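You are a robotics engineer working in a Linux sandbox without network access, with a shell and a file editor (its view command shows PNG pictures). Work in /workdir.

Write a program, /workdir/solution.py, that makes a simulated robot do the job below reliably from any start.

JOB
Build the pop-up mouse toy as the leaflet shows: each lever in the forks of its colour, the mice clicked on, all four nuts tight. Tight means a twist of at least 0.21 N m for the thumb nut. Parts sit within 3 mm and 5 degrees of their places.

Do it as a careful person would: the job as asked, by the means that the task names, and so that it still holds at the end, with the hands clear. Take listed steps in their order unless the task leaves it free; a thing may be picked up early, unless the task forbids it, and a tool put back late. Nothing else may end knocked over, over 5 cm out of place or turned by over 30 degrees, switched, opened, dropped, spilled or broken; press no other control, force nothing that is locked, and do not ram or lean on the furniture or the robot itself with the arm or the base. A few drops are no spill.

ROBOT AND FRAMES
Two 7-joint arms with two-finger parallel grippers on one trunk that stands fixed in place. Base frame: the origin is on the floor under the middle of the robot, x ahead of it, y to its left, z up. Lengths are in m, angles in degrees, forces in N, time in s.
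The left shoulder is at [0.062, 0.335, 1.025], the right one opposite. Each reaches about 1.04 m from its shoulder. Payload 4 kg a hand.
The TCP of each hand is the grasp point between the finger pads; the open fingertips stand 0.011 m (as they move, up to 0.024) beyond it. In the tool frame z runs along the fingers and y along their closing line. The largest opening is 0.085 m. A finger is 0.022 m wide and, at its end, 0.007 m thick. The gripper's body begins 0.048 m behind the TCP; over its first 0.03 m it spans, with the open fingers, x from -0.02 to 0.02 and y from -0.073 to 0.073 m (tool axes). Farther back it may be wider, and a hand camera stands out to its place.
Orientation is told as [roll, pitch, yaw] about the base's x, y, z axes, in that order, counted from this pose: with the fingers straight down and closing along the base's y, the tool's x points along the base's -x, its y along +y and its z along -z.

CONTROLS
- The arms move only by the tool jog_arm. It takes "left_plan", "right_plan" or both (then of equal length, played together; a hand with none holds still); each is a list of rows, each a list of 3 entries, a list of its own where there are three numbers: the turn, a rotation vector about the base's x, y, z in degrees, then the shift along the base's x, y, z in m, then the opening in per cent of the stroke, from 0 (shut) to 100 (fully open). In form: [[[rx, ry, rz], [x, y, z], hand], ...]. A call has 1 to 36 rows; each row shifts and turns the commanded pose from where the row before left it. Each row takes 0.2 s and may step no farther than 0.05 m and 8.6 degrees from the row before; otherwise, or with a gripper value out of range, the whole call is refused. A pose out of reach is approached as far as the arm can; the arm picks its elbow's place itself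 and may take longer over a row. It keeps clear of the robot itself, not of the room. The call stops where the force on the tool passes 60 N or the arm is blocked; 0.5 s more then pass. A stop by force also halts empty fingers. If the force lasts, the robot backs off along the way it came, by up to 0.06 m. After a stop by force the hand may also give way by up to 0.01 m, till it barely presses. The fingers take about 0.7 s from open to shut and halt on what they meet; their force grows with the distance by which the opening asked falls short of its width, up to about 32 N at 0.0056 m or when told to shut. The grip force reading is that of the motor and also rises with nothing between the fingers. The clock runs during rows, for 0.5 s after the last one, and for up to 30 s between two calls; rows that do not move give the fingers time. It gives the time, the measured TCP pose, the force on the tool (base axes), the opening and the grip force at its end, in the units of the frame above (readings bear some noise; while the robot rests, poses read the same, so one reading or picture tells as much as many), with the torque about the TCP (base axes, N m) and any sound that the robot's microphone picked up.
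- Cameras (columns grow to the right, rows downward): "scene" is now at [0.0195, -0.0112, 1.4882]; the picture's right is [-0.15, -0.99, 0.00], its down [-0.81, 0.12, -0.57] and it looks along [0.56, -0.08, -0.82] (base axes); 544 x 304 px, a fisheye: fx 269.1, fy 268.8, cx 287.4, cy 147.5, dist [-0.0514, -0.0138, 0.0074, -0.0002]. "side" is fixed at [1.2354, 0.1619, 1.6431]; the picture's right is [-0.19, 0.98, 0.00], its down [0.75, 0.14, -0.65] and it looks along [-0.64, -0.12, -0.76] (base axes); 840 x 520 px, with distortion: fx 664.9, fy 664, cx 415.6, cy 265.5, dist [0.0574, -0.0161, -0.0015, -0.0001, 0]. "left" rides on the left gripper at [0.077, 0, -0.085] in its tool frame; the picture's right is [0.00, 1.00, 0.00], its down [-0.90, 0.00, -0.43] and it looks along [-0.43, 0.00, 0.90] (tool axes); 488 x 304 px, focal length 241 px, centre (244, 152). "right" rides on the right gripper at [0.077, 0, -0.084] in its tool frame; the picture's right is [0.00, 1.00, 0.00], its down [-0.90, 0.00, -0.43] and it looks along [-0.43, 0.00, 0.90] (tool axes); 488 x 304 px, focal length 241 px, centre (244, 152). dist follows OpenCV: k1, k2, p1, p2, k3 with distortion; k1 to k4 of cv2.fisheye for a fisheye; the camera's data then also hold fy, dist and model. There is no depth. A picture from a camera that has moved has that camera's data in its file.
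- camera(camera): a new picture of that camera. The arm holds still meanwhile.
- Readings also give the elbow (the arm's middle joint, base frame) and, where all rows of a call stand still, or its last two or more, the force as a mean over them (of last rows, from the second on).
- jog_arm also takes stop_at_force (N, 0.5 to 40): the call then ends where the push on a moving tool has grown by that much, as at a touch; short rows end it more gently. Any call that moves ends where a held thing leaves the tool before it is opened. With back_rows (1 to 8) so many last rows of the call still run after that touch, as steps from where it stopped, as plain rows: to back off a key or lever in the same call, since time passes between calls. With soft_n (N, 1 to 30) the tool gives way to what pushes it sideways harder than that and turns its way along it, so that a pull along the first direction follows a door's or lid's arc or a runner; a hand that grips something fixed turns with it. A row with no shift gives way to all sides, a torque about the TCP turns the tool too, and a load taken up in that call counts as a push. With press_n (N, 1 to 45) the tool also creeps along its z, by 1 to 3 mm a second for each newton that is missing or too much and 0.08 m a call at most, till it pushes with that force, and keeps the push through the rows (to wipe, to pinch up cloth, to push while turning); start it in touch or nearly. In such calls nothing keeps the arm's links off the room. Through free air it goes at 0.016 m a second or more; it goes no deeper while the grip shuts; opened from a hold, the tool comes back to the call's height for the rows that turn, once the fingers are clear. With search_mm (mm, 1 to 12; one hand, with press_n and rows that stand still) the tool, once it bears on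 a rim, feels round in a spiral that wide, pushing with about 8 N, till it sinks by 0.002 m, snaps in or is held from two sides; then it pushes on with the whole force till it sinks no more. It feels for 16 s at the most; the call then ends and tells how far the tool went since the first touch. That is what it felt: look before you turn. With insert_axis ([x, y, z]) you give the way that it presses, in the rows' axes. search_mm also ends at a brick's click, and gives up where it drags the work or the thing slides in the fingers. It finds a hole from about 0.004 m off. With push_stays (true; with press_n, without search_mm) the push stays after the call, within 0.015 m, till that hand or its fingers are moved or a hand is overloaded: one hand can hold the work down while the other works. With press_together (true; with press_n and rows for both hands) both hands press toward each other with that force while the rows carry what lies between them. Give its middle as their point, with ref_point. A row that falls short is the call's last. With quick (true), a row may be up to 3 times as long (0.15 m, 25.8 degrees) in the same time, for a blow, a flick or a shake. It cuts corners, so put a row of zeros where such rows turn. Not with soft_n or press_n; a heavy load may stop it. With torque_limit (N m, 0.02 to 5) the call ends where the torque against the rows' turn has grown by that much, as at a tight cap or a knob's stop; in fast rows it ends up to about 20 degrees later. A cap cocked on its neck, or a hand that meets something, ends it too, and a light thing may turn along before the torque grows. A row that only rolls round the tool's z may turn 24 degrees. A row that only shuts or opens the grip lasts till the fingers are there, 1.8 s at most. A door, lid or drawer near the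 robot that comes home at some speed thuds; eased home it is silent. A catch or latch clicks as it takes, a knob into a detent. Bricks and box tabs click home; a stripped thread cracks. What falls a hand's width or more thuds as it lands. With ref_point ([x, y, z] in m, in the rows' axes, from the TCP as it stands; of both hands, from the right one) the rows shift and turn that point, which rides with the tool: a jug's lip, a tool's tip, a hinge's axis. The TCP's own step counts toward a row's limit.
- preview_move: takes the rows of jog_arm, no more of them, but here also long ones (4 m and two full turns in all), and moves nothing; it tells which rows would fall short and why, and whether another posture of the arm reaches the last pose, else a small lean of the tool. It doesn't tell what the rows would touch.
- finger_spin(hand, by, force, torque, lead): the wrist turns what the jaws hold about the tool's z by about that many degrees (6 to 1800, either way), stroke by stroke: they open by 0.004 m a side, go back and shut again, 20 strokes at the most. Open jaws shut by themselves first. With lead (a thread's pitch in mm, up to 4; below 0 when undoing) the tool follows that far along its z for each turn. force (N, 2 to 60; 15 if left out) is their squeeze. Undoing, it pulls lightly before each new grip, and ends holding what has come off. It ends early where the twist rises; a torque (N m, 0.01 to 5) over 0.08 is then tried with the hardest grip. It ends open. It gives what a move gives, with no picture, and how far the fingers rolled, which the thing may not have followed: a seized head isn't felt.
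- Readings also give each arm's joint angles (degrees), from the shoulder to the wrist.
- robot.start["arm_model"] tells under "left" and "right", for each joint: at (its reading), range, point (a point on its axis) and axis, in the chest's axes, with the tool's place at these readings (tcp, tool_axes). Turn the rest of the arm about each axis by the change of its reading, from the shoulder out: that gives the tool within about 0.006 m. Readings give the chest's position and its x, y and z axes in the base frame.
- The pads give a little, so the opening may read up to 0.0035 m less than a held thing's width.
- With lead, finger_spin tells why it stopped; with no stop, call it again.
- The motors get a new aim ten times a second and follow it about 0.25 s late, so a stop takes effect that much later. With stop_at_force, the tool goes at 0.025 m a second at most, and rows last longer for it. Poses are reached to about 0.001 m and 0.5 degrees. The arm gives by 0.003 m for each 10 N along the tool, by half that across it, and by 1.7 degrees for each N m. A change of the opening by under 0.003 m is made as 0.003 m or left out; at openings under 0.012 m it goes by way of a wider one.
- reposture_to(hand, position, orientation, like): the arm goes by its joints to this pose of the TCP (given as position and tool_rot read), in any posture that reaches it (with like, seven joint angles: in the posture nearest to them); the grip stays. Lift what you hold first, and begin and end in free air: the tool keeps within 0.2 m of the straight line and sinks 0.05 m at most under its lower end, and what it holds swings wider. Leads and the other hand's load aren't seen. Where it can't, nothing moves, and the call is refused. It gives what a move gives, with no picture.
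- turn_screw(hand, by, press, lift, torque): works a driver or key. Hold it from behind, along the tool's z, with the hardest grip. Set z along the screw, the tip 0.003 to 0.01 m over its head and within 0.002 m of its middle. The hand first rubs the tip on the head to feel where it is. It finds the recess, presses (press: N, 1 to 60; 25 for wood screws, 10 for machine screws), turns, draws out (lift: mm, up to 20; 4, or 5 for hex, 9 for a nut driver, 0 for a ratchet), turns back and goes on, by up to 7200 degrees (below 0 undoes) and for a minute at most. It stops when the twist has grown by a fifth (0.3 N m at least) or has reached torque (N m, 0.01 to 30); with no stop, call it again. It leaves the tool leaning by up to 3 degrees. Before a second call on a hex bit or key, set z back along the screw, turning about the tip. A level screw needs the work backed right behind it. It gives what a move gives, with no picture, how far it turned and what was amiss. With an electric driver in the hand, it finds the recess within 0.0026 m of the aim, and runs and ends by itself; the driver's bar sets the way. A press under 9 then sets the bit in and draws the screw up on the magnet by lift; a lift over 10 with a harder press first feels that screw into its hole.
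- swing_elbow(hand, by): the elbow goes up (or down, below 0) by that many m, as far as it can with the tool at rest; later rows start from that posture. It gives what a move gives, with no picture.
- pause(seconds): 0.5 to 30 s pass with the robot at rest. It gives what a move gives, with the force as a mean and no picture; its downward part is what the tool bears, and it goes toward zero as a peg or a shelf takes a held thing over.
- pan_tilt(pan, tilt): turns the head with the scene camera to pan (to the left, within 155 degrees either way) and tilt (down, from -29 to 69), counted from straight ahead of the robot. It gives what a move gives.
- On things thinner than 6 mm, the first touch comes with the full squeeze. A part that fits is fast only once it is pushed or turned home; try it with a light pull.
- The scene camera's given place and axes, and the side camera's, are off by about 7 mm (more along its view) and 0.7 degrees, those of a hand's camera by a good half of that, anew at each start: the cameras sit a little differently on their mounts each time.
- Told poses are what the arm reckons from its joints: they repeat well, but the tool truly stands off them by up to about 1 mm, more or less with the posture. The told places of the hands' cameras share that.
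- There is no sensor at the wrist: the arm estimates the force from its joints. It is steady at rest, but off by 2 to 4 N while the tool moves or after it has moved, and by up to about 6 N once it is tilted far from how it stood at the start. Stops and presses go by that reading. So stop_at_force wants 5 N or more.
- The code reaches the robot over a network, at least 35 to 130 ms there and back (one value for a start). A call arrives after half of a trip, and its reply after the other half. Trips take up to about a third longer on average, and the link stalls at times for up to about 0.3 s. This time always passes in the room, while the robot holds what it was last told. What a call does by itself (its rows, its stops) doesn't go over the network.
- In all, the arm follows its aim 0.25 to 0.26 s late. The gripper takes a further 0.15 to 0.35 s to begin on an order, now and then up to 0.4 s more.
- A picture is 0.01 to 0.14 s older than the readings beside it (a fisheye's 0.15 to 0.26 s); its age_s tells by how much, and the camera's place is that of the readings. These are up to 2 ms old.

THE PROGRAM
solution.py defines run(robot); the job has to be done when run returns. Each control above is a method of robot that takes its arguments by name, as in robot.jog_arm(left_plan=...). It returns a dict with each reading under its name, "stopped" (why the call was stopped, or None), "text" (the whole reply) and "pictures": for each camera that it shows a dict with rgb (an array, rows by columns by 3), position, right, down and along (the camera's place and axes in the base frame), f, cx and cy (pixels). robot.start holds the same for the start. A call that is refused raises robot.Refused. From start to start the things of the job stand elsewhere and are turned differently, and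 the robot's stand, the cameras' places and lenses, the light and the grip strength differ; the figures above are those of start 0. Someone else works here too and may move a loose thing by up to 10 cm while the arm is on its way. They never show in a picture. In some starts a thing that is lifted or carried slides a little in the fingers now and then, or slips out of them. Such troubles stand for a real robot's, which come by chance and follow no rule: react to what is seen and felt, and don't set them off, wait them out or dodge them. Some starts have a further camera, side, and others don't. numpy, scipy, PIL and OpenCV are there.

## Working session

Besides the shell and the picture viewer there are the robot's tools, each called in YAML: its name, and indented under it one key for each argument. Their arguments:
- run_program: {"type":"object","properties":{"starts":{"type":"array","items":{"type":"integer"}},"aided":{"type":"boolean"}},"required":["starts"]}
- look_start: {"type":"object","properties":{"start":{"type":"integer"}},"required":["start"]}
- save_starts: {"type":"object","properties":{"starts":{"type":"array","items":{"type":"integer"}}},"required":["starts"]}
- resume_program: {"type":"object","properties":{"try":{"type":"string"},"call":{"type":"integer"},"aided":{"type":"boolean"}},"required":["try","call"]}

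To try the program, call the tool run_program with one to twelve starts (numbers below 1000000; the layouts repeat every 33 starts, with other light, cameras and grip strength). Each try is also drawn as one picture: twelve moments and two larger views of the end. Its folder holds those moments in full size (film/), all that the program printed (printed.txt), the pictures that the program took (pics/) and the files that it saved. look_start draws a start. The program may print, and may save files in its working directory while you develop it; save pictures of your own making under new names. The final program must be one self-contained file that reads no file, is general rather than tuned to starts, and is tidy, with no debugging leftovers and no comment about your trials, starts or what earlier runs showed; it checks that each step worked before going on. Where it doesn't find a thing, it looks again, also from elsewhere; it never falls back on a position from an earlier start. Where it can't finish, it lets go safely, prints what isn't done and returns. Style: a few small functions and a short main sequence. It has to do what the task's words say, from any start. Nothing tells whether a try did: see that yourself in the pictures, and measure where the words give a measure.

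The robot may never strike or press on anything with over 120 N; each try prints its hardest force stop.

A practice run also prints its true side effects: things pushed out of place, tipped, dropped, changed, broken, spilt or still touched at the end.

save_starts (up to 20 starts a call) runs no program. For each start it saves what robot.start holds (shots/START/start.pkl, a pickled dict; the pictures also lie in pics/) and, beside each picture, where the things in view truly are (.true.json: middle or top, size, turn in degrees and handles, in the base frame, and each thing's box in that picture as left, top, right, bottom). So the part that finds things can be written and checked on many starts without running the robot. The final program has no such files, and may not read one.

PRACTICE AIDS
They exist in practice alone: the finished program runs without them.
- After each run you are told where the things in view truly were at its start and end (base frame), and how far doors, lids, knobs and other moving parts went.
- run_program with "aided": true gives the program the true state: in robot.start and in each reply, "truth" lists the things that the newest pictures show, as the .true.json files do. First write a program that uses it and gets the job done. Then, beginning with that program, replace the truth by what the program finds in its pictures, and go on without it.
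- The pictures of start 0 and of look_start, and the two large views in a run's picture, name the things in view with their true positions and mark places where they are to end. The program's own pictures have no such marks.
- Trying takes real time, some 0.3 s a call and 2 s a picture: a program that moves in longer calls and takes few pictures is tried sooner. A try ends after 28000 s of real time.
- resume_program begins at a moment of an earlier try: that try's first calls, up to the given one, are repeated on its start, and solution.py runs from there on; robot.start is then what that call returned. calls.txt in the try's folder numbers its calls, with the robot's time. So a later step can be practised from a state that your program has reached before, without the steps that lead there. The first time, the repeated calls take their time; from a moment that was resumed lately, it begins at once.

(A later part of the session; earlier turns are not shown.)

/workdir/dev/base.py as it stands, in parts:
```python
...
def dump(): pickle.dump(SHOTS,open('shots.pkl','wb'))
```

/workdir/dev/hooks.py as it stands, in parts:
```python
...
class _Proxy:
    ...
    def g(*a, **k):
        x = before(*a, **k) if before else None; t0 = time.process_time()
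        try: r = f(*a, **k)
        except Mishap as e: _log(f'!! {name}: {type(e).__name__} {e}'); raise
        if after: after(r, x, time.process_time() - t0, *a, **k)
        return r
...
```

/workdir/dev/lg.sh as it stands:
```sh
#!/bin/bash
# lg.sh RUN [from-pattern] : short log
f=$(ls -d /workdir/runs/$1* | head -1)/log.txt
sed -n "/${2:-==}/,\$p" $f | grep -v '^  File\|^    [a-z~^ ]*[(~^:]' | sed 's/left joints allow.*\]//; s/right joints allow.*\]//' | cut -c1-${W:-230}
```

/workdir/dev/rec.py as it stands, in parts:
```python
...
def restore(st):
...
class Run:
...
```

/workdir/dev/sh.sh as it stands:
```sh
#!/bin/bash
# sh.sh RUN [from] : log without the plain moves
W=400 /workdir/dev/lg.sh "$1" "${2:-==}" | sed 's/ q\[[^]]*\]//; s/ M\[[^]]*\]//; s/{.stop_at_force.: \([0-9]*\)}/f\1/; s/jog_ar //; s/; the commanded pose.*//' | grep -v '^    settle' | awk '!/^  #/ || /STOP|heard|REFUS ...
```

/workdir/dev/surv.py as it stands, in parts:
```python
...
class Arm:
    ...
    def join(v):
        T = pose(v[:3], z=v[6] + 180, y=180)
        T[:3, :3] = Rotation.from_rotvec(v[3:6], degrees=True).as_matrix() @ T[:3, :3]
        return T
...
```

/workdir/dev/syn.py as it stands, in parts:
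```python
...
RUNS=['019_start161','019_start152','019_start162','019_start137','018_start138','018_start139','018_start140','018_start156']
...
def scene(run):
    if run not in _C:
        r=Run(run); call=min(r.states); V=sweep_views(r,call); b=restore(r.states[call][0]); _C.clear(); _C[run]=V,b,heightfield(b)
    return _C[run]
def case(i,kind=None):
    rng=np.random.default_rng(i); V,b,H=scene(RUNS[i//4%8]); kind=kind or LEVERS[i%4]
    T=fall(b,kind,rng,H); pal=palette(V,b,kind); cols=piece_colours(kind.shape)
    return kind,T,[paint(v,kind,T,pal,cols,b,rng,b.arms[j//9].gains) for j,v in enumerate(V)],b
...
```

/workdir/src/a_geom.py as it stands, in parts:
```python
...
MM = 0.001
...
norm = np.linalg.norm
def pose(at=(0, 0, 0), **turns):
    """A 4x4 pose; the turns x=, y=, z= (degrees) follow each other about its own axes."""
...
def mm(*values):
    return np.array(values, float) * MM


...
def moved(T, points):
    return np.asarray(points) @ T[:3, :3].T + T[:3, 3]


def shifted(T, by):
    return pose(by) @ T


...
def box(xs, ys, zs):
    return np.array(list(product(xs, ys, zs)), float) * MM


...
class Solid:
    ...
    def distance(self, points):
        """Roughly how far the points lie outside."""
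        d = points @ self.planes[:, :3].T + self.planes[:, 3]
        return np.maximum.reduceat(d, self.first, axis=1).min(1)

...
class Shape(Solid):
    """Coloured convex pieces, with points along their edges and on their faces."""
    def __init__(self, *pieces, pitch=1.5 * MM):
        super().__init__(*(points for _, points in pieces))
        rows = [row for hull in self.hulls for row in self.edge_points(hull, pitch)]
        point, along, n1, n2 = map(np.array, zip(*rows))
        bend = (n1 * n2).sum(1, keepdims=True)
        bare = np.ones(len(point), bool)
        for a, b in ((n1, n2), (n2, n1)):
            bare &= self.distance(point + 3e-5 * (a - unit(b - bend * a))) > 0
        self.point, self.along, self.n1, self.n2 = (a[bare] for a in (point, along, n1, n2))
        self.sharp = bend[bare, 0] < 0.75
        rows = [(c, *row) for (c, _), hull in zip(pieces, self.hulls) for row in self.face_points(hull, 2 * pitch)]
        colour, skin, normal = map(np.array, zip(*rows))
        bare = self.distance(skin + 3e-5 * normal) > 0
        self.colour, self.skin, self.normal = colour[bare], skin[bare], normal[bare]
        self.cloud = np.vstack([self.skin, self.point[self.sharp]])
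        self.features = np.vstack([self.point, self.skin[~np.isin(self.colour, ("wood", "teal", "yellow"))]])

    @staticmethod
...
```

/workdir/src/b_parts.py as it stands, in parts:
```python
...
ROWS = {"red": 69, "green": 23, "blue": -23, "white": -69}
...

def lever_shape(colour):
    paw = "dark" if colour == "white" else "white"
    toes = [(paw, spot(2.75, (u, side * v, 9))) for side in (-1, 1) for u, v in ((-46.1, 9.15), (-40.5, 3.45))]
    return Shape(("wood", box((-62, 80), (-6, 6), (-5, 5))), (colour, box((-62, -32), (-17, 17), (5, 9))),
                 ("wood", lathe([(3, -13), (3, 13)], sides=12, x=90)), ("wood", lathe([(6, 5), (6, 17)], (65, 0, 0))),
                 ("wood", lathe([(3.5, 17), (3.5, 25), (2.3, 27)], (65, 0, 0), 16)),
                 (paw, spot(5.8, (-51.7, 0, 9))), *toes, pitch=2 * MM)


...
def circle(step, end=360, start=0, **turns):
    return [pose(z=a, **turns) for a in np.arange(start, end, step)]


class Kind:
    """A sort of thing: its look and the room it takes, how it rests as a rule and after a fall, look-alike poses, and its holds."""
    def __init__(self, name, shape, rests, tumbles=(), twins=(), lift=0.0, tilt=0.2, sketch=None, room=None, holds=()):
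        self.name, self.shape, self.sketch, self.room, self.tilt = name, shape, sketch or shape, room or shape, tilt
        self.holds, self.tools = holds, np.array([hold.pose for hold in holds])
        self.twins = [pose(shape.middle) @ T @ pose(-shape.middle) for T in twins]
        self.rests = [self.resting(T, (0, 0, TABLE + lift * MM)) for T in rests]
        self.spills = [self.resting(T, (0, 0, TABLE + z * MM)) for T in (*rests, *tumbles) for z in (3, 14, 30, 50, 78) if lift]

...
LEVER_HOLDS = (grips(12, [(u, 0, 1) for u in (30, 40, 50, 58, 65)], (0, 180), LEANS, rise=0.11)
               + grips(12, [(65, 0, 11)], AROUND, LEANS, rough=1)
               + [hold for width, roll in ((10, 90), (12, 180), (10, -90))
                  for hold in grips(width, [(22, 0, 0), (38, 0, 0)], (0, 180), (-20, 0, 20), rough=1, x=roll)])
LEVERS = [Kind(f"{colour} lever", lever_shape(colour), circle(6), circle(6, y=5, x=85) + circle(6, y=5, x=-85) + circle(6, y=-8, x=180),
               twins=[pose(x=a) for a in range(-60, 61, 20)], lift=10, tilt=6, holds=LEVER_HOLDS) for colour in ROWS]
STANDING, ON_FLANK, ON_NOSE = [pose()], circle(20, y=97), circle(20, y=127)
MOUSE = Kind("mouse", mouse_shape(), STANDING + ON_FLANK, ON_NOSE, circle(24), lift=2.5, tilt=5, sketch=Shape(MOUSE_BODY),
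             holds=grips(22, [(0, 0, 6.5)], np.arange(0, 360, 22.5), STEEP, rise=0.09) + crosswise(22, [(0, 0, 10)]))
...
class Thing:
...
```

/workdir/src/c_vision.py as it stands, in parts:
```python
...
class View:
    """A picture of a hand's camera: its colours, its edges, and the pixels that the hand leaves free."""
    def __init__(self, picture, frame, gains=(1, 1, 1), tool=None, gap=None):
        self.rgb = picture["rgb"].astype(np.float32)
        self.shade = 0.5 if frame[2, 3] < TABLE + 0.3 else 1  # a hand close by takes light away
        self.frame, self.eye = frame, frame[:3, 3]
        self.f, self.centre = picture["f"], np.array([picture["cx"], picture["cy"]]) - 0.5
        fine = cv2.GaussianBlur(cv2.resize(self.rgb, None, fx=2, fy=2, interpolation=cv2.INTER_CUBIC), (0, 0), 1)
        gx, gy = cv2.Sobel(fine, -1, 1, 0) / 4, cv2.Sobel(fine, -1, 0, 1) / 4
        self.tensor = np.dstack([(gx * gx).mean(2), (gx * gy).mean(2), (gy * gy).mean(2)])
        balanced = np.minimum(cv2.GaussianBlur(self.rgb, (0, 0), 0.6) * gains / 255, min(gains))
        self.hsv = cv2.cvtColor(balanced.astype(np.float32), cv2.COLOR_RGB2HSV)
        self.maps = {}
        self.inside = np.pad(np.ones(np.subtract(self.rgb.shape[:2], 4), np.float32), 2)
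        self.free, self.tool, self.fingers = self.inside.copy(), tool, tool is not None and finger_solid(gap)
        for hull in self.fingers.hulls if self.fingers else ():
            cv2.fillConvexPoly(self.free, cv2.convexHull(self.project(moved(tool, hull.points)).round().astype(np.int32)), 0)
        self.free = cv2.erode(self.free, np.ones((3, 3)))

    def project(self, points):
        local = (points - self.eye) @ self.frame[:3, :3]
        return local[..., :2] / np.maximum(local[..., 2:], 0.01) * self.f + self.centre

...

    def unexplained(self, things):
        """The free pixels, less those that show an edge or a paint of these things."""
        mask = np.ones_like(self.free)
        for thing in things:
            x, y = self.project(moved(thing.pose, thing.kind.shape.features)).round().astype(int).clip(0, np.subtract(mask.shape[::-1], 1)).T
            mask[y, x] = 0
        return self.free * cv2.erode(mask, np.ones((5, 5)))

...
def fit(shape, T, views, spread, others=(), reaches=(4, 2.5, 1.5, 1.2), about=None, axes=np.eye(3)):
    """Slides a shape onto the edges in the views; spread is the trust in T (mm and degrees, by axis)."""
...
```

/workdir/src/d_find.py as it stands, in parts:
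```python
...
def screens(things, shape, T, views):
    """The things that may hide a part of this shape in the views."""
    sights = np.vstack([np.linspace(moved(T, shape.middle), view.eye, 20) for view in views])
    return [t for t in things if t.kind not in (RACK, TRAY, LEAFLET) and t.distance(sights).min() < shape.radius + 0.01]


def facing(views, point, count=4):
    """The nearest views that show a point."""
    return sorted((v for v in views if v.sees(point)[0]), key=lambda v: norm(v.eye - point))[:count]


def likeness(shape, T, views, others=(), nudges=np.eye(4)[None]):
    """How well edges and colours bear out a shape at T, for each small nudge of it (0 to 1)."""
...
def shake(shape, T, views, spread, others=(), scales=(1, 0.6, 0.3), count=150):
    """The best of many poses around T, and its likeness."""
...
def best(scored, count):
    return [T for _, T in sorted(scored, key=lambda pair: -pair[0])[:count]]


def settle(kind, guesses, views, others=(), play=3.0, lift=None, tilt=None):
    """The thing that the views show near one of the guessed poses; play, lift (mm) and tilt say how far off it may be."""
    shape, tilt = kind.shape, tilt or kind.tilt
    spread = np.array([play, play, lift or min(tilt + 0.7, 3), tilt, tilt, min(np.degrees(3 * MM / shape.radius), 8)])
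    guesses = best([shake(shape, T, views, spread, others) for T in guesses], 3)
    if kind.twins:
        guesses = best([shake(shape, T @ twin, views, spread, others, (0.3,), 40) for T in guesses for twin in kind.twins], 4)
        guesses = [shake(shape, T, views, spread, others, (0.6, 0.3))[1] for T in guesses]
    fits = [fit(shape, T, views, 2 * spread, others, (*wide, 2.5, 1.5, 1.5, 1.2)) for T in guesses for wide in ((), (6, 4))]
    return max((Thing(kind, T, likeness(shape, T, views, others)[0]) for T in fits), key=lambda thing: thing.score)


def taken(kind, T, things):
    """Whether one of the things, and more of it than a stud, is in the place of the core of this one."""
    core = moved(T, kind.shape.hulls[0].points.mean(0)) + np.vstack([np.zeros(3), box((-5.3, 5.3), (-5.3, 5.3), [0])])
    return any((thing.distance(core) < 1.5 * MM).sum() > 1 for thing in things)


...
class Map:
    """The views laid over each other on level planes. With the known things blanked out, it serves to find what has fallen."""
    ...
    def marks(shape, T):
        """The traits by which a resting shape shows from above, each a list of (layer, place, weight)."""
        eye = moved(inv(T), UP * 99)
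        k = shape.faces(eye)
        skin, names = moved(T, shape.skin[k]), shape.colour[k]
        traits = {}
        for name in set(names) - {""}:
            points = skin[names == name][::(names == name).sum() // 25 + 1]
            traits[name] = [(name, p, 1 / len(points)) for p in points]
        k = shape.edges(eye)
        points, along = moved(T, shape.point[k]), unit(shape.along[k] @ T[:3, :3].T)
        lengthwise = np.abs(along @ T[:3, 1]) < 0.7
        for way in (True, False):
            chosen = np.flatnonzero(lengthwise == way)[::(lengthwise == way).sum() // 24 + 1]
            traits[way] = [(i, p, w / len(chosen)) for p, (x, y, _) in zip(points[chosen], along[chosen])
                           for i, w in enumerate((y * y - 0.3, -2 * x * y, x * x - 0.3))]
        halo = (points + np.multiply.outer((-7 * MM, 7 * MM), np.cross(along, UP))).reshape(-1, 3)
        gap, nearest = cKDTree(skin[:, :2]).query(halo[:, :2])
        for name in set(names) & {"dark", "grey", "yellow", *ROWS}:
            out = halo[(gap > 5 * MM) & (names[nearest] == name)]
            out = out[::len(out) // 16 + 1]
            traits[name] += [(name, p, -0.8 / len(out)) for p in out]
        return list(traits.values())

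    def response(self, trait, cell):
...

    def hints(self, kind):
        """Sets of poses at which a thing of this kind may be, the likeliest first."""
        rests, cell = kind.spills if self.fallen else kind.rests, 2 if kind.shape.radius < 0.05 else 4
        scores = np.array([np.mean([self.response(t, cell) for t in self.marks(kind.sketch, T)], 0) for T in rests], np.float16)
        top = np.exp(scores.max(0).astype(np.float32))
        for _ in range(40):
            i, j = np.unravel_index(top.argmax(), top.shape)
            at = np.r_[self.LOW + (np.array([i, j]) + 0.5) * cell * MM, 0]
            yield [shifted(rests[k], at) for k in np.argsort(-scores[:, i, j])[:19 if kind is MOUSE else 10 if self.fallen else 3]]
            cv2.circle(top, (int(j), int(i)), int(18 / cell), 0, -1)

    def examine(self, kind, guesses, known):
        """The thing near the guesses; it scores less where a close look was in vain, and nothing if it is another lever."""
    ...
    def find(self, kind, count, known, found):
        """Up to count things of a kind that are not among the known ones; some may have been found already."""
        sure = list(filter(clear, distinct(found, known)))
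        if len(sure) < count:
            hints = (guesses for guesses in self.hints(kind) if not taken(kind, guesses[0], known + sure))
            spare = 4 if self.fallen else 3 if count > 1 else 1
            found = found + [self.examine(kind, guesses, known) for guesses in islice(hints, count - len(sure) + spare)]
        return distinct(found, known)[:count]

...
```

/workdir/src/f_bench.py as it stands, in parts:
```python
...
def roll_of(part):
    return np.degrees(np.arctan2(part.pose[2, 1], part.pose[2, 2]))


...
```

View /tmp/o.png

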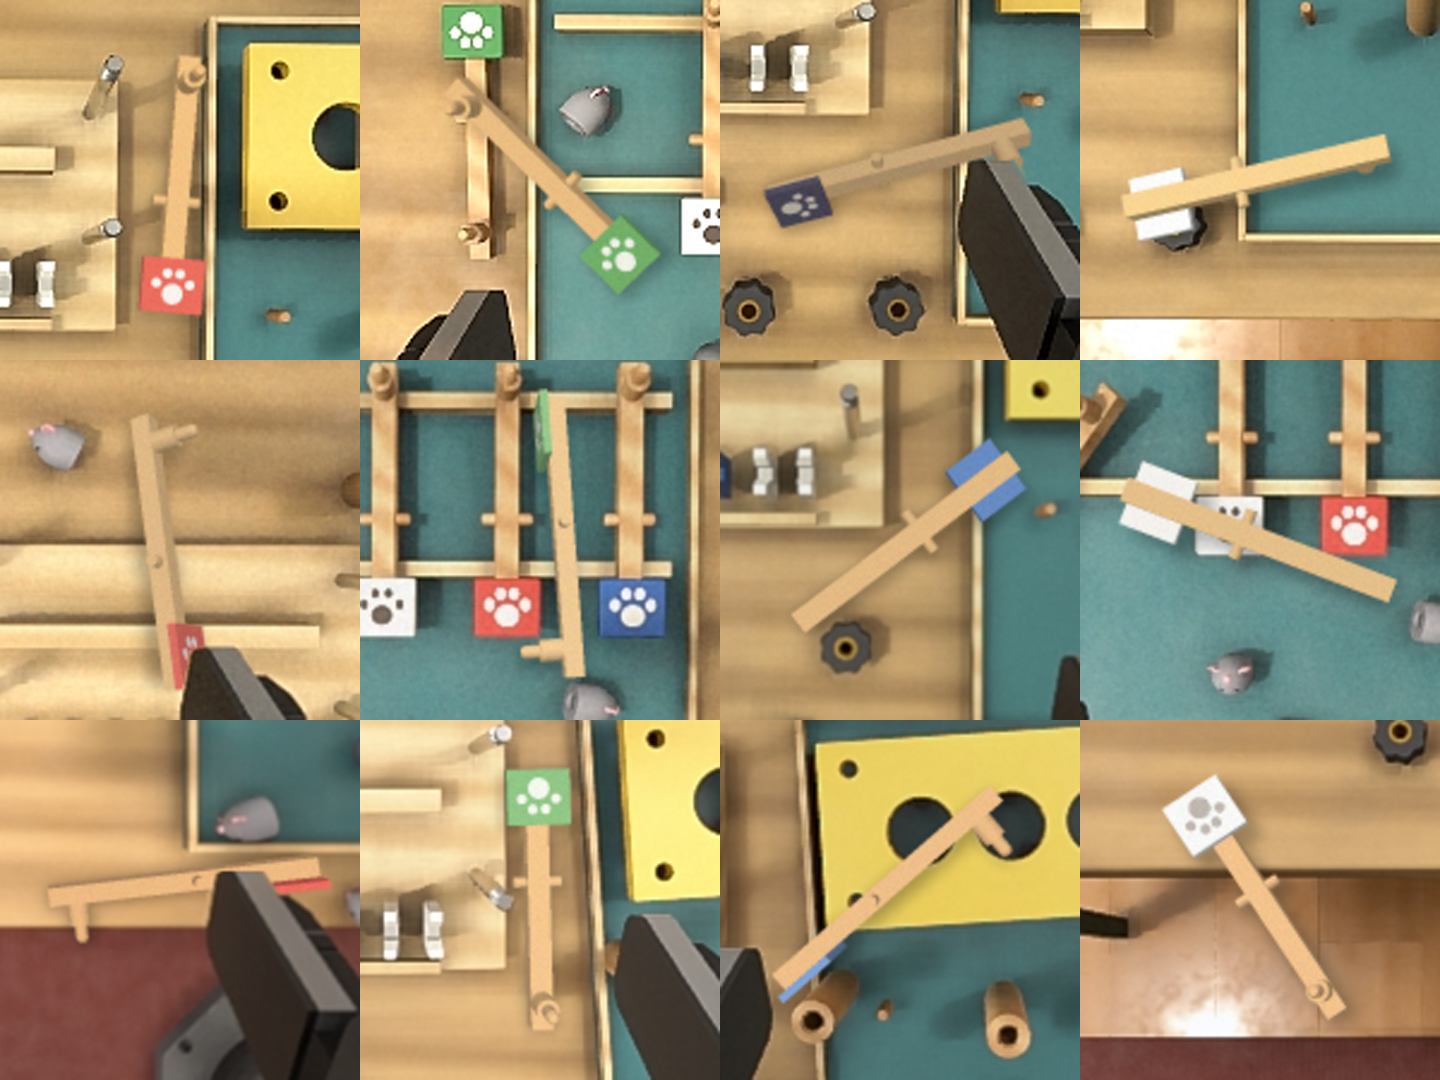

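```bash
cd /workdir && export OMP_NUM_THREADS=1 OPENBLAS_NUM_THREADS=1 && python - <<'E'
def sub(f,a,b):
    s=open(f).read(); assert s.count(a)==1,(f,a,s.count(a)); open(f,'w').write(s.replace(a,b))
f='src/b_parts.py'
sub(f,'''LEVERS = [Kind(f"{colour} lever", lever_shape(colour), circle(6), circle(6, y=5, x=85) + circle(6, y=5, x=-85) + circle(6, y=-8, x=180),
               twins=[pose(x=a) for a in range(-60, 61, 20)], lift=10, tilt=6, holds=LEVER_HOLDS) for colour in ROWS]
''','''LEVERS = [Kind(f"{colour} lever", lever_shape(colour), circle(6), circle(6, y=12) + circle(6, y=-12),
               twins=[pose(x=a) for a in range(0, 360, 20)], lift=10, tilt=6, holds=LEVER_HOLDS,
               sketch=Shape(BAR, (colour, box((-62, -32), (-15, 15), (5, 6))))) for colour in ROWS]
''')
sub(f,'''def lever_shape(colour):''','''BAR = ("wood", box((-62, 80), (-6, 6), (-5, 5)))


def lever_shape(colour):''')
sub(f,'''Shape(("wood", box((-62, 80), (-6, 6), (-5, 5))), (colour, box((-62, -32), (-17''','''Shape(BAR, (colour, box((-62, -32), (-17''')
sub(f,'''        self.twins = [pose(shape.middle) @ T @ pose(-shape.middle) for T in twins]
''','')
sub(f,'''self.holds, self.tools = holds, np''','''self.twins, self.holds, self.tools = twins, holds, np''')
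E
cd dev; cat > syn0.py <<'E'
from syn import *
for i in map(int,sys.argv[1:]):
    kind,T,V,b=case(i); V0=scene(RUNS[i//4%8])[0]
    pickle.dump((T,[(v.rgb.round().astype(np.uint8),v.frame,v.tool,v.f,v.centre) for v in V]),open(f'/tmp/syn/{i}.pkl','wb'))
E
cat > syn1.py <<'E'
from syn import *
def load(i):
    T,D=pickle.load(open(f'/tmp/syn/{i}.pkl','rb')); r=Run(RUNS[i//4%8]); b=restore(r.states[min(r.states)][0])
    return LEVERS[i%4],T,[View(dict(rgb=rgb,f=f,cx=c[0]+.5,cy=c[1]+.5),fr,b.arms[j//9].gains,tool,85) for j,(rgb,fr,tool,f,c) in enumerate(D)],b
def err(kind,A,B): return norm(moved(A,kind.shape.corners)-moved(B,kind.shape.corners),axis=1).max()*1000
def bar(A,B): return norm(moved(A,mm([-62,0,0],[80,0,0]))-moved(B,mm([-62,0,0],[80,0,0])),axis=1).max()*1000
if __name__=='__main__':
  for i in map(int,sys.argv[1:]):
    kind,T,V,b=load(i); t0=time.process_time(); top=Map(V,[],b.things)
    H=list(islice((g for g in top.hints(kind) if not taken(kind,g[0],b.things)),8)); t1=time.process_time()
    pickle.dump(H,open(f'/tmp/syn/h{i}.pkl','wb'))
    e=[min(bar(G,T) for G in g) for g in H]; k=int(np.argmin(e)); th=top.examine(kind,H[k],b.things)
    print(i,kind.name[:3],six(T).round(),f'hints {t1-t0:.0f}s',np.round(e),f'true {likeness(kind.shape,T,facing(V,moved(T,kind.shape.middle)))[0]:.2f} got {th.score:.2f} err {err(kind,th.pose,T):.0f} bar {bar(th.pose,T):.0f} {time.process_time()-t1:.0f}s',flush=True)
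E
mkdir -p /tmp/syn; (python syn0.py $(seq 0 15) & python syn0.py $(seq 16 31); wait); (python syn1.py $(seq 0 15) > /tmp/a.txt 2>&1 &  python syn1.py $(seq 16 31) > /tmp/b.txt 2>&1; wait); cat /tmp/a.txt /tmp/b.txt
```

```text
0 red [ 652. -194.  755.   -0.   -0.   -4.] hints 35s [  4. 251.  26.  23. 253. 907.  21. 482.] true 0.76 got 0.74 err 0 bar 0 4s
1 gre [613. 379. 765. -14.  -3.  45.] hints 38s [  8.  30. 169. 137. 969.  78. 166.  19.] true 0.78 got 0.76 err 0 bar 0 6s
2 blu [ 550. -165.  765.   42.   -6.  -73.] hints 18s [256. 334. 357. 259. 249. 270. 286. 271.] true 0.54 got 0.38 err 283 bar 264 3s
3 whi [ 494. -215.  778.  174.   -4.  -78.] hints 22s [ 14. 368. 360. 382. 368. 369. 369. 394.] true 0.82 got 0.81 err 0 bar 0 3s
4 red [759.   5. 778.  50.  15.   3.] hints 21s [  7. 754. 170. 184.  20. 710. 726. 140.] true 0.69 got 0.51 err 41 bar 15 3s
5 gre [ 692.  253.  770.   91.    3. -175.] hints 15s [  5. 806. 857. 829. 828. 839. 940. 850.] true 0.70 got 0.70 err 0 bar 0 3s
6 blu [ 629. -130.  773.  177.   -4.  127.] hints 18s [ 10. 192. 156. 159.  27. 251.  72.  31.] true 0.76 got 0.74 err 0 bar 0 5s
7 whi [ 642.  339.  783. -180.    0. -111.] hints 20s [575. 642. 385. 332. 292. 394. 395. 545.] true 0.82 got 0.00 err 308 bar 294 1s
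8 red [550. 397. 764. -87.   5.  98.] hints 17s [ 300.  791.  798.  383.  287. 1035. 1035.  291.] true 0.66 got 0.47 err 316 bar 305 1s
9 gre [ 726. -180.  755.    0.    0. -179.] hints 20s [  5. 253. 169. 249.  31.  24. 150. 149.] true 0.80 got 0.78 err 0 bar 0 4s
10 blu [ 737. -249.  784.   90.   -0.  -49.] hints 16s [  7. 151. 148. 121. 247. 234. 197. 257.] true 0.66 got 0.68 err 0 bar 0 3s
11 whi [ 506.   -2.  755.    0.    0. -147.] hints 17s [  5. 252. 164. 249.  27. 180. 190. 198.] true 0.72 got 0.00 err 0 bar 0 3s
12 red [541. 379. 769.  70.   0.  71.] hints 23s [225. 354. 382. 299.   3. 204. 155. 343.] true 0.68 got 0.67 err 0 bar 0 3s
13 gre [747. 292. 769.  81.   3. -70.] hints 18s [   5.  971.  167.  201.   36. 1002.  137.  994.] true 0.67 got 0.65 err 0 bar 0 2s
14 blu [ 718. -114.  755.   -0.   -0.  -97.] hints 20s [  4. 250. 253.  30. 166.  29. 243. 247.] true 0.75 got 0.73 err 0 bar 0 4s
15 whi [674. 265. 779.  -0.   0. 107.] hints 23s [  7.  19. 473. 640. 444. 174. 443. 441.] true 0.70 got 0.68 err 0 bar 0 4s
16 red [639. -69. 785. 142. -17.  25.] hints 32s [793. 144. 185.  93.  99. 443. 370. 686.] true 0.68 got 0.38 err 103 bar 97 4s
17 gre [ 713. -289.  784.  109.   16. -166.] hints 37s [  7. 340. 173. 187. 280. 337. 340. 125.] true 0.73 got 0.72 err 0 bar 0 7s
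18 blu [589. 171. 764.   0.  -8.  91.] hints 19s [254. 160. 250.  39. 250. 185. 173. 242.] true 0.70 got 0.48 err 68 bar 42 2s
19 whi [599. 364. 760.   0.   0.  92.] hints 16s [  5. 778. 639. 727. 721. 768. 570. 798.] true 0.72 got 0.00 err 0 bar 0 3s
20 red [ 540.  -19.  768. -180.   -8.   43.] hints 31s [177.   9. 203. 192. 136. 129. 612. 166.] true 0.71 got 0.70 err 0 bar 0 3s
21 gre [ 698.   89.  769.   -0.    0. -125.] hints 15s [  3. 163. 171. 152. 251. 143.  75. 247.] true 0.75 got 0.74 err 0 bar 0 3s
22 blu [ 579. -250.  768.  -81.    5.   33.] hints 28s [  9. 178. 248.  27. 242. 248. 199. 246.] true 0.68 got 0.66 err 0 bar 0 3s
23 whi [670. 127. 783. -26.  19.  35.] hints 16s [ 13. 171. 479. 234. 240. 394. 498. 345.] true 0.63 got 0.61 err 0 bar 0 3s
24 red [ 569.  -65.  769. -175.   -8. -140.] hints 27s [191. 343. 766. 171. 795. 156. 209. 376.] true 0.78 got 0.36 err 180 bar 174 6s
25 gre [ 518. -424.  764.   90.    6.   76.] hints 20s [113.  12. 138.  31. 249. 220.  79.  92.] true 0.69 got 0.00 err 57 bar 34 2s
26 blu [ 623. -226.  768.  -81.    5.   49.] hints 18s [168.   8. 245. 140. 247. 133. 234. 201.] true 0.69 got 0.71 err 0 bar 0 3s
27 whi [ 667. -157.  769.   90.    6.   39.] hints 22s [346. 357. 351. 349. 355.   9. 357. 833.] true 0.77 got 0.75 err 0 bar 0 4s
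28 red [722. 314. 776.   1.  11. -83.] hints 17s [  3. 422. 481. 453. 406. 161. 468.  17.] true 0.77 got 0.75 err 0 bar 0 3s
29 gre [ 474.    4.  764.   90.    6. -153.] hints 19s [ 12. 175. 201. 185. 141. 230. 219. 154.] true 0.74 got 0.68 err 0 bar 0 5s
30 blu [ 534.  -68.  774. -163.   -2.   46.] hints 20s [165. 127.  13.  91. 253. 144. 232.  83.] true 0.75 got 0.73 err 0 bar 0 3s
31 whi [ 731. -362.  784.  177.    6. -118.] hints 20s [233. 611. 309. 247. 524. 222. 507. 497.] true 0.79 got 0.42 err 242 bar 239 2s
```

```bash
cd /workdir/dev && export OMP_NUM_THREADS=1 OPENBLAS_NUM_THREADS=1 && cat > syn2.py <<'E'
from syn1 import *
def traits(top,kind,T,r=0):
    m=moved(T,kind.shape.middle); c=((m[:2]-top.LOW)/.004).astype(int); T0=shifted(T,-np.r_[m[:2],0]); M=top.marks(kind.sketch,T0)
    A=np.array([top.response(t,4)[c[0]-r:c[0]+r+1,c[1]-r:c[1]+r+1].ravel() for t in M]); k=A.mean(0).argmax()
    return ' '.join(f'{str(t[0][0])[:3]} {np.exp(a):.2f}' for t,a in zip(M,A[:,k]))+f' = {np.exp(A[:,k].mean()):.2f}'
for i in map(int,sys.argv[1:]):
    kind,T,V,b=load(i); top=Map(V,[],b.things); H=pickle.load(open(f'/tmp/syn/h{i}.pkl','rb'))
    print(i,six(T).round(),traits(top,kind,T@pose(x=-roll_of(Thing(kind,T))),1))
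    for g in H[:3]:
        p=moved(g[0],mm(-47,0,5)); t=min(b.things,key=lambda t:t.distance(p)[0]); print('    ',six(g[0]).round(),traits(top,kind,g[0]),t.kind.name,f'{t.distance(p)[0]*1000:.0f}')
E
(python syn2.py 2 7 8 16 18 > /tmp/a.txt 2>&1 &  python syn2.py 24 31 27 12 30 > /tmp/b.txt 2>&1; wait); cat /tmp/a.txt /tmp/b.txt
```

```text
2 [ 550. -165.  765.   42.   -6.  -73.] woo 0.85 blu 0.05 0 0.22 0 0.20 = 0.20
     [640.  75. 769.   0.   0. -78.] woo 0.86 blu 0.17 0 0.13 0 0.21 = 0.25 blue lever -0
     [ 571.  107.  758.    0.    0. -174.] woo 0.88 blu 0.28 0 0.17 0 0.10 = 0.25 blue lever 8
     [664. 115. 782.   0. -12.  -6.] woo 0.66 blu 0.25 0 0.14 0 0.13 = 0.23 blue lever 0
7 [ 642.  339.  783. -180.    0. -111.] woo 0.65 whi 0.36 0 0.31 0 0.17 = 0.33
     [ 922. -155.  805.    0.    0.   90.] woo 0.74 whi 0.44 0 0.19 0 0.25 = 0.35 leaflet 13
     [ 922. -229.  769.    0.    0.  -90.] woo 0.79 whi 0.56 0 0.15 0 0.18 = 0.33 leaflet -5
     [ 907.   64.  818.    0.  -12. -102.] woo 0.73 whi 0.48 0 0.14 0 0.20 = 0.32 leaflet 8
8 [550. 397. 764. -87.   5.  98.] woo 0.93 red 0.16 0 0.28 0 0.07 = 0.23
     [457. 610. 785.   0.   0.   0.] woo 0.69 red 0.43 0 0.09 0 0.26 = 0.29 lever tray 210
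     [ 530. -393.  822.    0.   12.   90.] woo 0.76 red 0.50 0 0.14 0 0.12 = 0.28 nut 61
     [ 378. -385.  775.    0.   12.   90.] woo 0.70 red 0.54 0 0.06 0 0.25 = 0.27 nut 155
16 [639. -69. 785. 142. -17.  25.] woo 0.75 red 0.21 0 0.13 0 0.16 = 0.24
     [453. 682. 758.   0.   0.   0.] woo 0.74 red 0.41 0 0.08 0 0.27 = 0.29 lever tray 233
     [592. -47. 769.   0.   0. 102.] woo 0.78 red 0.28 0 0.12 0 0.22 = 0.27 spacer 22
     [571. -57. 769.   0.   0. 126.] woo 0.80 red 0.32 0 0.13 0 0.17 = 0.27 spacer 19
18 [589. 171. 764.   0.  -8.  91.] woo 0.81 blu 0.73 0 0.35 0 0.39 = 0.53
     [590.  75. 758.   0.   0. -90.] woo 0.98 blu 0.74 0 0.15 0 0.34 = 0.44 lever tray 58
     [637. 129. 758.   0.   0.   6.] woo 0.84 blu 0.80 0 0.11 0 0.28 = 0.38 lever tray 55
     [603.  79. 758.   0.   0. -72.] woo 0.94 blu 0.70 0 0.11 0 0.23 = 0.36 lever tray 56
24 [ 569.  -65.  769. -175.   -8. -140.] woo 0.95 red 0.17 0 0.27 0 0.13 = 0.27
     [586.   6. 758.   0.   0. 114.] woo 0.93 red 0.52 0 0.09 0 0.23 = 0.32 spacer tray 22
     [465. 225. 833.   0.   0.   6.] woo 0.70 red 0.53 0 0.07 0 0.32 = 0.30 lever tray 149
     [457. 649. 758.   0.   0.   6.] woo 0.79 red 0.40 0 0.09 0 0.26 = 0.30 lever tray 156
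31 [ 731. -362.  784.  177.    6. -118.] woo 0.95 whi 0.15 0 0.30 0 0.15 = 0.28
     [ 875. -185.  758.    0.    0.  -96.] woo 0.89 whi 0.54 0 0.11 0 0.23 = 0.33 leaflet 11
     [922. 201. 805.   0.   0.  90.] woo 0.65 whi 0.48 0 0.16 0 0.21 = 0.32 leaflet 4
     [ 849.  -77.  802.    0.   12. -126.] woo 0.77 whi 0.58 0 0.08 0 0.27 = 0.31 leaflet 29
27 [ 667. -157.  769.   90.    6.   39.] woo 0.81 whi 0.23 0 0.35 0 0.12 = 0.30
     [ 937. -113.  758.    0.    0. -108.] woo 0.93 whi 0.64 0 0.11 0 0.16 = 0.32 leaflet 1
     [ 922. -102.  769.    0.    0. -120.] woo 0.86 whi 0.69 0 0.10 0 0.14 = 0.30 leaflet 6
     [ 899.  -78.  805.    0.    0. -120.] woo 0.90 whi 0.70 0 0.09 0 0.13 = 0.29 leaflet 45
12 [541. 379. 769.  70.   0.  71.] woo 0.84 red 0.34 0 0.27 0 0.09 = 0.29
     [429. 510. 769.   0.   0.   0.] woo 0.82 red 0.26 0 0.15 0 0.27 = 0.30 lever tray 110
     [437. 650. 805.   0.   0.   0.] woo 0.78 red 0.32 0 0.10 0 0.28 = 0.29 green lever 208
     [429. 678. 758.   0.   0.   0.] woo 0.80 red 0.30 0 0.11 0 0.26 = 0.29 green lever 228
30 [ 534.  -68.  774. -163.   -2.   46.] woo 0.96 blu 0.13 0 0.34 0 0.13 = 0.27
     [468. -65. 769.   0.   0. 132.] woo 0.74 blu 0.53 0 0.11 0 0.24 = 0.31 nut 15
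     [484. -56. 771.   0. -12. 108.] woo 0.74 blu 0.58 0 0.13 0 0.16 = 0.31 nut 16
     [529. -65. 758.   0.   0.  54.] woo 0.85 blu 0.37 0 0.19 0 0.13 = 0.30 spacer tray 15
```

```bash
cd /workdir && export OMP_NUM_THREADS=1 OPENBLAS_NUM_THREADS=1 && python - <<'E'
def sub(f,a,b):
    s=open(f).read(); assert s.count(a)==1,(f,a,s.count(a)); open(f,'w').write(s.replace(a,b))
sub('src/a_geom.py','''        self.features = np.vstack([self.point, self.skin[~np.isin(self.colour, ("wood", "teal", "yellow"))]])
''','''        self.painted = [points for colour, points in pieces if colour not in ("wood", "teal", "yellow")]
''')
f='src/c_vision.py'
sub(f,'''            x, y = self.project(moved(thing.pose, thing.kind.shape.features)).round().astype(int).clip(0, np.subtract(mask.shape[::-1], 1)).T
            mask[y, x] = 0
''','''            x, y = self.project(moved(thing.pose, thing.shape.point)).round().astype(int).clip(0, np.subtract(mask.shape[::-1], 1)).T
            mask[y, x] = 0
            for points in thing.shape.painted:
                self.blank(mask, moved(thing.pose, points))
''')
sub(f,'''            cv2.fillConvexPoly(self.free, cv2.convexHull(self.project(moved(tool, hull.points)).round().astype(np.int32)), 0)
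''','''            self.blank(self.free, moved(tool, hull.points))
''')
sub(f,'''    def unexplained(self''','''    def blank(self, mask, corners):
        cv2.fillConvexPoly(mask, cv2.convexHull(self.project(corners).round().astype(np.int32)), 0)

    def unexplained(self''')
f='src/d_find.py'
sub(f,'''        lengthwise = np.abs(along @ T[:3, 1]) < 0.7
        for way in (True, False):
            chosen = np.flatnonzero(lengthwise == way)[::(lengthwise == way).sum() // 24 + 1]
            traits[way] =''','''        flank = (np.abs(along @ T[:3, 1]) < 0.7) * np.sign(shape.point[k, 1] + 1e-9)
        for side in set(flank):
            chosen = np.flatnonzero(flank == side)[::(flank == side).sum() // 18 + 1]
            traits[side] =''')
sub(f,'''    def hints(self, kind):
        """Sets of poses at which a thing of this kind may be, the likeliest first."""''','''    def hints(self, kind, known):
        """Sets of free poses at which a thing of this kind may be, the likeliest first."""''')
sub(f,'''            yield [shifted(rests[k], at) for k in np.argsort(-scores[:, i, j])[:19 if kind is MOUSE else 10 if self.fallen else 3]]
''','''            poses = [shifted(rests[k], at) for k in np.argsort(-scores[:, i, j])[:19 if kind is MOUSE else 8 if self.fallen else 3]]
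            if not all(taken(kind, T, known) for T in poses[:1 + 2 * self.fallen]):
                yield poses
''')
sub(f,'''            hints = (guesses for guesses in self.hints(kind) if not taken(kind, guesses[0], known + sure))
            spare = 4 if self.fallen else 3 if count > 1 else 1
            found = found + [self.examine(kind, guesses, known) for guesses in islice(hints, count - len(sure) + spare)]
''','''            hints = islice(self.hints(kind, known + sure), count - len(sure) + (4 if self.fallen else 3 if count > 1 else 1))
            found = found + [self.examine(kind, guesses, known) for guesses in hints]
''')
E
cd dev; sed -i 's/islice((g for g in top.hints(kind) if not taken(kind,g\[0\],b.things)),8)/islice(top.hints(kind,b.things),8)/' syn1.py; (python syn1.py 2 7 8 16 18 4 25 20 > /tmp/a.txt 2>&1 &  python syn1.py 24 31 27 12 30 26 3 23 > /tmp/b.txt 2>&1; wait); cat /tmp/a.txt /tmp/b.txt
```

```text
2 blu [ 550. -165.  765.   42.   -6.  -73.] hints 27s [334. 238. 261. 361. 252. 252.  12. 302.] true 0.54 got 0.00 err 51 bar 13 3s
7 whi [ 642.  339.  783. -180.    0. -111.] hints 26s [  5. 287. 291. 282. 452. 253. 296. 308.] true 0.82 got 0.80 err 0 bar 0 4s
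8 red [550. 397. 764. -87.   5.  98.] hints 27s [ 212.   12.   31.  790.  162. 1037.  199.   67.] true 0.66 got 0.63 err 11 bar 4 3s
16 red [639. -69. 785. 142. -17.  25.] hints 25s [100. 527. 188. 249. 686. 169. 173. 345.] true 0.68 got 0.43 err 107 bar 99 4s
18 blu [589. 171. 764.   0.  -8.  91.] hints 31s [ 13. 254. 160.  25. 250.  23. 250.  61.] true 0.70 got 0.68 err 0 bar 0 3s
4 red [759.   5. 778.  50.  15.   3.] hints 24s [  8. 168. 184. 195. 134. 754. 161.  19.] true 0.69 got 0.51 err 37 bar 13 3s
25 gre [ 518. -424.  764.   90.    6.   76.] hints 45s [ 12.  20. 246.  24. 112.  22. 381. 367.] true 0.69 got 0.00 err 57 bar 34 4s
20 red [ 540.  -19.  768. -180.   -8.   43.] hints 45s [ 10. 188. 132.  25. 199. 133. 249. 208.] true 0.71 got 0.70 err 0 bar 0 6s
24 red [ 569.  -65.  769. -175.   -8. -140.] hints 22s [  9. 206. 181. 252. 226. 763. 232. 191.] true 0.78 got 0.76 err 0 bar 0 2s
31 whi [ 731. -362.  784.  177.    6. -118.] hints 28s [250.  10. 276.  19. 237. 331. 933. 292.] true 0.79 got 0.77 err 0 bar 0 3s
27 whi [ 667. -157.  769.   90.    6.   39.] hints 39s [  9. 799. 787.  18. 325. 806. 204. 841.] true 0.77 got 0.75 err 0 bar 0 7s
12 red [541. 379. 769.  70.   0.  71.] hints 46s [  4. 225. 293.  15. 375. 355. 159. 323.] true 0.68 got 0.67 err 0 bar 0 3s
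30 blu [ 534.  -68.  774. -163.   -2.   46.] hints 24s [  8.  91. 132.  94. 230. 253. 248. 165.] true 0.75 got 0.73 err 0 bar 0 3s
26 blu [ 623. -226.  768.  -81.    5.   49.] hints 24s [  8.  25. 251. 142. 249. 272.  22. 171.] true 0.69 got 0.71 err 0 bar 0 5s
3 whi [ 494. -215.  778.  174.   -4.  -78.] hints 27s [ 14. 441. 254. 372. 386. 400. 250.  26.] true 0.82 got 0.81 err 0 bar 0 3s
23 whi [670. 127. 783. -26.  19.  35.] hints 45s [ 13. 436. 229. 343. 483. 194. 236. 372.] true 0.63 got 0.61 err 0 bar 0 8s
```

```bash
cd /workdir/dev && export OMP_NUM_THREADS=1 OPENBLAS_NUM_THREADS=1 && (python syn1.py 0 1 5 6 9 10 11 13 > /tmp/a.txt 2>&1 &  python syn1.py 14 15 17 19 21 22 28 29 > /tmp/b.txt 2>&1; wait); cat /tmp/a.txt /tmp/b.txt; cat > syn3.py <<'E'
from syn1 import *
def variant(kind,guesses,views,others,mode):
    shape=kind.shape; spread=np.array([3,3,5,6,6,min(np.degrees(3*MM/shape.radius),8)])
    if mode=='C': guesses=[T@pose(x=a) for T in guesses[:4] for a in (0,90,180,270)]
    guesses=best([shake(kind.sketch if mode in'AD' else shape,T,views,spread,others) for T in guesses],3)
    for _ in range(2 if mode in 'BD' else 1):
        guesses=best([shake(shape,T@tw,views,spread,others,(0.3,) if mode!='E' else (.6,),40) for T in guesses[:3] for tw in kind.twins],4)
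        guesses=best([shake(shape,T,views,spread,others,(0.6,0.3)) for T in guesses],4)
    fits=[fit(shape,T,views,2*spread,others,(*wide,2.5,1.5,1.5,1.2)) for T in guesses for wide in ((),(6,4))]
    return max((Thing(kind,T,likeness(shape,T,views,others)[0]) for T in fits),key=lambda t:t.score)
for i in map(int,sys.argv[2:]):
    kind,T,V,b=load(i); H=pickle.load(open(f'/tmp/syn/h{i}.pkl','rb')); g=min(H,key=lambda g:min(bar(G,T) for G in g)); views=facing(V,moved(g[0],kind.shape.middle)); o=screens(b.things,kind.shape,g[0],views); s=f'{i} true {likeness(kind.shape,T,views,o)[0]:.2f}'
    for mode in sys.argv[1]:
        t0=time.process_time(); th=variant(kind,g,views,o,mode); s+=f' | {mode} {th.score:.2f} e{err(kind,th.pose,T):.0f} {time.process_time()-t0:.0f}s'
    print(s,flush=True)
E
(python syn3.py ABCDE 4 8 25 2 > /tmp/a.txt 2>&1 &  python syn3.py ABCDE 23 3 29 18 > /tmp/b.txt 2>&1; wait); cat /tmp/a.txt /tmp/b.txt
```

```text
0 red [ 652. -194.  755.   -0.   -0.   -4.] hints 24s [  4. 250. 156.  24.  29.  19. 186. 216.] true 0.76 got 0.74 err 0 bar 0 3s
1 gre [613. 379. 765. -14.  -3.  45.] hints 20s [  8. 173.  22.  22.  19.  78. 137.  83.] true 0.78 got 0.76 err 0 bar 0 3s
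5 gre [ 692.  253.  770.   91.    3. -175.] hints 22s [  5.  20. 806. 941. 923. 829.  28. 864.] true 0.70 got 0.70 err 0 bar 0 4s
6 blu [ 629. -130.  773.  177.   -4.  127.] hints 23s [ 15. 191.  15.  28. 112.  31. 213.  77.] true 0.76 got 0.74 err 0 bar 0 3s
9 gre [ 726. -180.  755.    0.    0. -179.] hints 20s [  5.  24. 253.  31.  27. 155.  34. 179.] true 0.80 got 0.78 err 0 bar 0 3s
10 blu [ 737. -249.  784.   90.   -0.  -49.] hints 23s [  3. 149.  18. 127.  22. 256. 179. 328.] true 0.66 got 0.68 err 0 bar 0 4s
11 whi [ 506.   -2.  755.    0.    0. -147.] hints 26s [  5. 173. 197. 170.  27. 253.  19. 141.] true 0.72 got 0.00 err 0 bar 0 2s
13 gre [747. 292. 769.  81.   3. -70.] hints 18s [   5.   25.   39.  971.  213. 1004.  946.   15.] true 0.67 got 0.65 err 0 bar 0 2s
14 blu [ 718. -114.  755.   -0.   -0.  -97.] hints 25s [  4. 252. 251.  19.  26. 172. 223.  22.] true 0.75 got 0.73 err 0 bar 0 4s
15 whi [674. 265. 779.  -0.   0. 107.] hints 23s [  7. 651.  18. 617. 671. 442. 641.  22.] true 0.70 got 0.68 err 0 bar 0 3s
17 gre [ 713. -289.  784.  109.   16. -166.] hints 33s [  7. 280. 340. 337. 292. 359.  18. 408.] true 0.73 got 0.72 err 0 bar 0 4s
19 whi [599. 364. 760.   0.   0.  92.] hints 20s [  5.  20.  31.  46. 181. 131.  86. 285.] true 0.72 got 0.00 err 0 bar 0 2s
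21 gre [ 698.   89.  769.   -0.    0. -125.] hints 20s [  3. 163.  25. 152.  32. 140. 255.  24.] true 0.75 got 0.74 err 0 bar 0 3s
22 blu [ 579. -250.  768.  -81.    5.   33.] hints 24s [  8.  31. 248. 186. 248. 174.  22. 248.] true 0.68 got 0.66 err 0 bar 0 3s
28 red [722. 314. 776.   1.  11. -83.] hints 21s [  3.  20.  33. 418. 481.  32. 161. 453.] true 0.77 got 0.75 err 0 bar 0 3s
29 gre [ 474.    4.  764.   90.    6. -153.] hints 17s [ 12.  30. 222. 181. 132.  59. 191. 219.] true 0.74 got 0.68 err 0 bar 0 5s
4 true 0.69 | A 0.49 e56 5s | B 0.53 e37 5s | C 0.69 e0 4s | D 0.69 e0 5s | E 0.53 e38 3s
8 true 0.66 | A 0.66 e10 2s | B 0.68 e4 3s | C 0.65 e0 3s | D 0.68 e4 3s | E 0.67 e56 3s
25 true 0.69 | A 0.68 e0 1s | B 0.71 e58 2s | C 0.68 e0 2s | D 0.68 e0 2s | E 0.68 e0 1s
2 true 0.54 | A 0.54 e0 3s | B 0.44 e55 4s | C 0.54 e0 3s | D 0.54 e0 4s | E 0.52 e49 3s
23 true 0.63 | A 0.63 e0 5s | B 0.63 e0 5s | C 0.58 e53 4s | D 0.63 e0 5s | E 0.63 e0 5s
3 true 0.82 | A 0.83 e0 2s | B 0.83 e0 3s | C 0.83 e0 2s | D 0.83 e0 3s | E 0.83 e0 2s
29 true 0.70 | A 0.70 e0 2s | B 0.70 e0 3s | C 0.70 e0 2s | D 0.70 e0 3s | E 0.70 e0 2s
18 true 0.70 | A 0.70 e0 2s | B 0.70 e0 3s | C 0.70 e0 2s | D 0.70 e0 4s | E 0.70 e0 2s
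```

```bash
cd /workdir && export OMP_NUM_THREADS=1 OPENBLAS_NUM_THREADS=1 && python - <<'E'
def sub(f,a,b):
    s=open(f).read(); assert s.count(a)==1,(f,a,s.count(a)); open(f,'w').write(s.replace(a,b))
f='src/d_find.py'
sub(f,'''    guesses = best([shake(shape, T, views, spread, others) for T in guesses], 3)
    if kind.twins:
        guesses = best([shake(shape, T @ twin, views, spread, others, (0.3,), 40) for T in guesses for twin in kind.twins], 4)
        guesses = [shake(shape, T, views, spread, others, (0.6, 0.3))[1] for T in guesses]
''','''    guesses = best([shake(kind.sketch if kind in LEVERS else shape, T, views, spread, others) for T in guesses], 3)
    for count in (3, 1) if kind.twins else ():
        twins = best([shake(shape, T @ twin, views, spread, others, (0.3,), 40) for T in guesses[:count] for twin in kind.twins], count + 1)
        guesses = best([shake(shape, T, views, spread, others, (0.6, 0.3)) for T in twins + guesses[count:]], 4)
''')
E
cd dev; grep -n "^== " ../runs/019_start137/log.txt | tail -22; W=200 ./sh.sh 019_start152 | grep -n -B12 -A6 '!! plan\|!! see_part' | cut -c1-230 | head -90
```

```text
8:== survey
30:== rear left spacer (state at call 44, t72)
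82:== rear right spacer (state at call 71, t157)
122:== front left spacer (state at call 88, t193)
161:== front right spacer (state at call 105, t230)
214:== cheese board (state at call 132, t281)
250:== rear left nut (state at call 147, t311)
458:== survey
480:== rear left nut (state at call 333, t843)
660:== survey
682:== rear left nut (state at call 505, t1272)
934:== survey
956:== rear left nut (state at call 732, t1791)
1086:== survey
1108:== rear left nut (state at call 852, t2019)
1120:== survey
1142:== rear left nut (state at call 896, t2113)
1272:== survey
1294:== rear left nut (state at call 1016, t2336)
1306:== survey
1328:== rear left nut (state at call 1060, t2434)
160-  #206 t480 r 17  p[671.8 -6.7 886.0] r[0.3 9.7 -111.1] F[-1.2 0.3 0.8] g0.0 STOP row 14 (right hand): the held thing left the tool 
161-!! line_up: Mishap stopped in row 14 (right hand): the held thing left the tool
162-!! build: Mishap stopped in row 14 (right hand): the held thing left the tool
163-- clear_hands
164-== survey
165-survey 94s leaflet 0.78 [895.4 20.6 751.5 -0.4 -0.1 2.7]; lever tray 0.82 [659.7 314.4 748.6 -0.2 -0.0 0.0]; spacer tray 0.70 [660.2 -296.1 748.3 -0.1 0.0 -0.1]; base 0.00 [662.4 8.7 749.0 -0.1 0.3 -0
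166-== make_room (state at call 250, t542)
167-== mouse on the green lever (state at call 250, t542)
168-- approach
169-plan 4.6s mouse right w0 pick [796.3 -167.9 790.2 180.0 -15.0 60.0] lean 15 put [770.3 -152.9 790.2 180.0 -15.0 60.0] lean 15 final False
170-see_part mouse [788.5 -147.3 762.9 -115.8 62.9 67.5] d[0.3 0.5 0.5][31.2 -1.1 4.4] err[0.2 -0.5 0.2] yaw-116.5 tilt 101.4/103
171-see_around 0.3s spacer tray d[0.0 1.0 2.1][0.1 0.2 0.0] board d[0.2 0.8 -0.8][0.0 -0.2 0.1] spacer d[-0.4 1.3 -2.8][0.1 -0.6 -0.2]
172:!! plan: Mishap no way to move the mouse
173-!! approach: Mishap no way to move the mouse
174-!! build: Mishap no way to move the mouse
175-- clear_hands
176-== survey
177-survey 94s leaflet 0.72 [894.1 40.2 751.2 -0.1 0.0 2.9]; lever tray 0.83 [659.8 314.4 748.7 -0.1 -0.0 0.0]; spacer tray 0.68 [660.4 -296.1 748.5 -0.3 0.0 -0.1]; base 0.00 [661.9 8.9 749.5 0.0 0.2 0.1]
178-== make_room (state at call 298, t669)
--
287-inspect mouse on the white lever True
288-== rear left spacer (state at call 452, t1045)
289-- approach
290-plan 0.9s spacer right w20 pick [791.4 -110.5 803.5 -173.8 -8.7 -5.1] lean 11 put [706.9 108.4 820.1 -180.0 -19.9 45.1] lean 20 final True
291-see_part spacer [788.4 -107.6 771.9 6.8 15.6 2.5] d[-4.3 -0.2 -2.2][0.6 4.4 5.3] err[-10.6 3.4 -6.1] yaw-142.5 tilt 17.0/0
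292-see_around 0.0s
293-plan 1.0s spacer right w20 pick [786.2 -111.0 800.7 -173.2 -14.2 -1.0] lean 16 put [559.0 323.3 810.4 180.0 -30.0 60.0] lean 30 final False
294-- grip
295-- set_down
296-- let_go
297-- approach
298-plan 1.6s spacer left w20 pick [564.0 332.0 813.1 180.0 0.0 30.0] lean 0 put [711.7 113.2 821.3 179.9 0.0 -44.9] lean 0 final True
299:!! see_part: Mishap the spacer is not where it was
300-!! approach: Mishap the spacer is not where it was
301-!! build: Mishap the spacer is not where it was
302-- clear_hands
303-== survey
304-survey 118s leaflet 0.74 [894.3 29.9 753.2 -0.3 0.1 2.7]; lever tray 0.83 [660.1 314.2 748.9 -0.1 0.0 0.0]; spacer tray 0.67 [660.3 -296.2 748.2 -0.2 0.0 -0.1]; base 0.00 [662.7 8.5 749.1 0.0 0.1 -0.2
305-== make_room (state at call 510, t1146)
```

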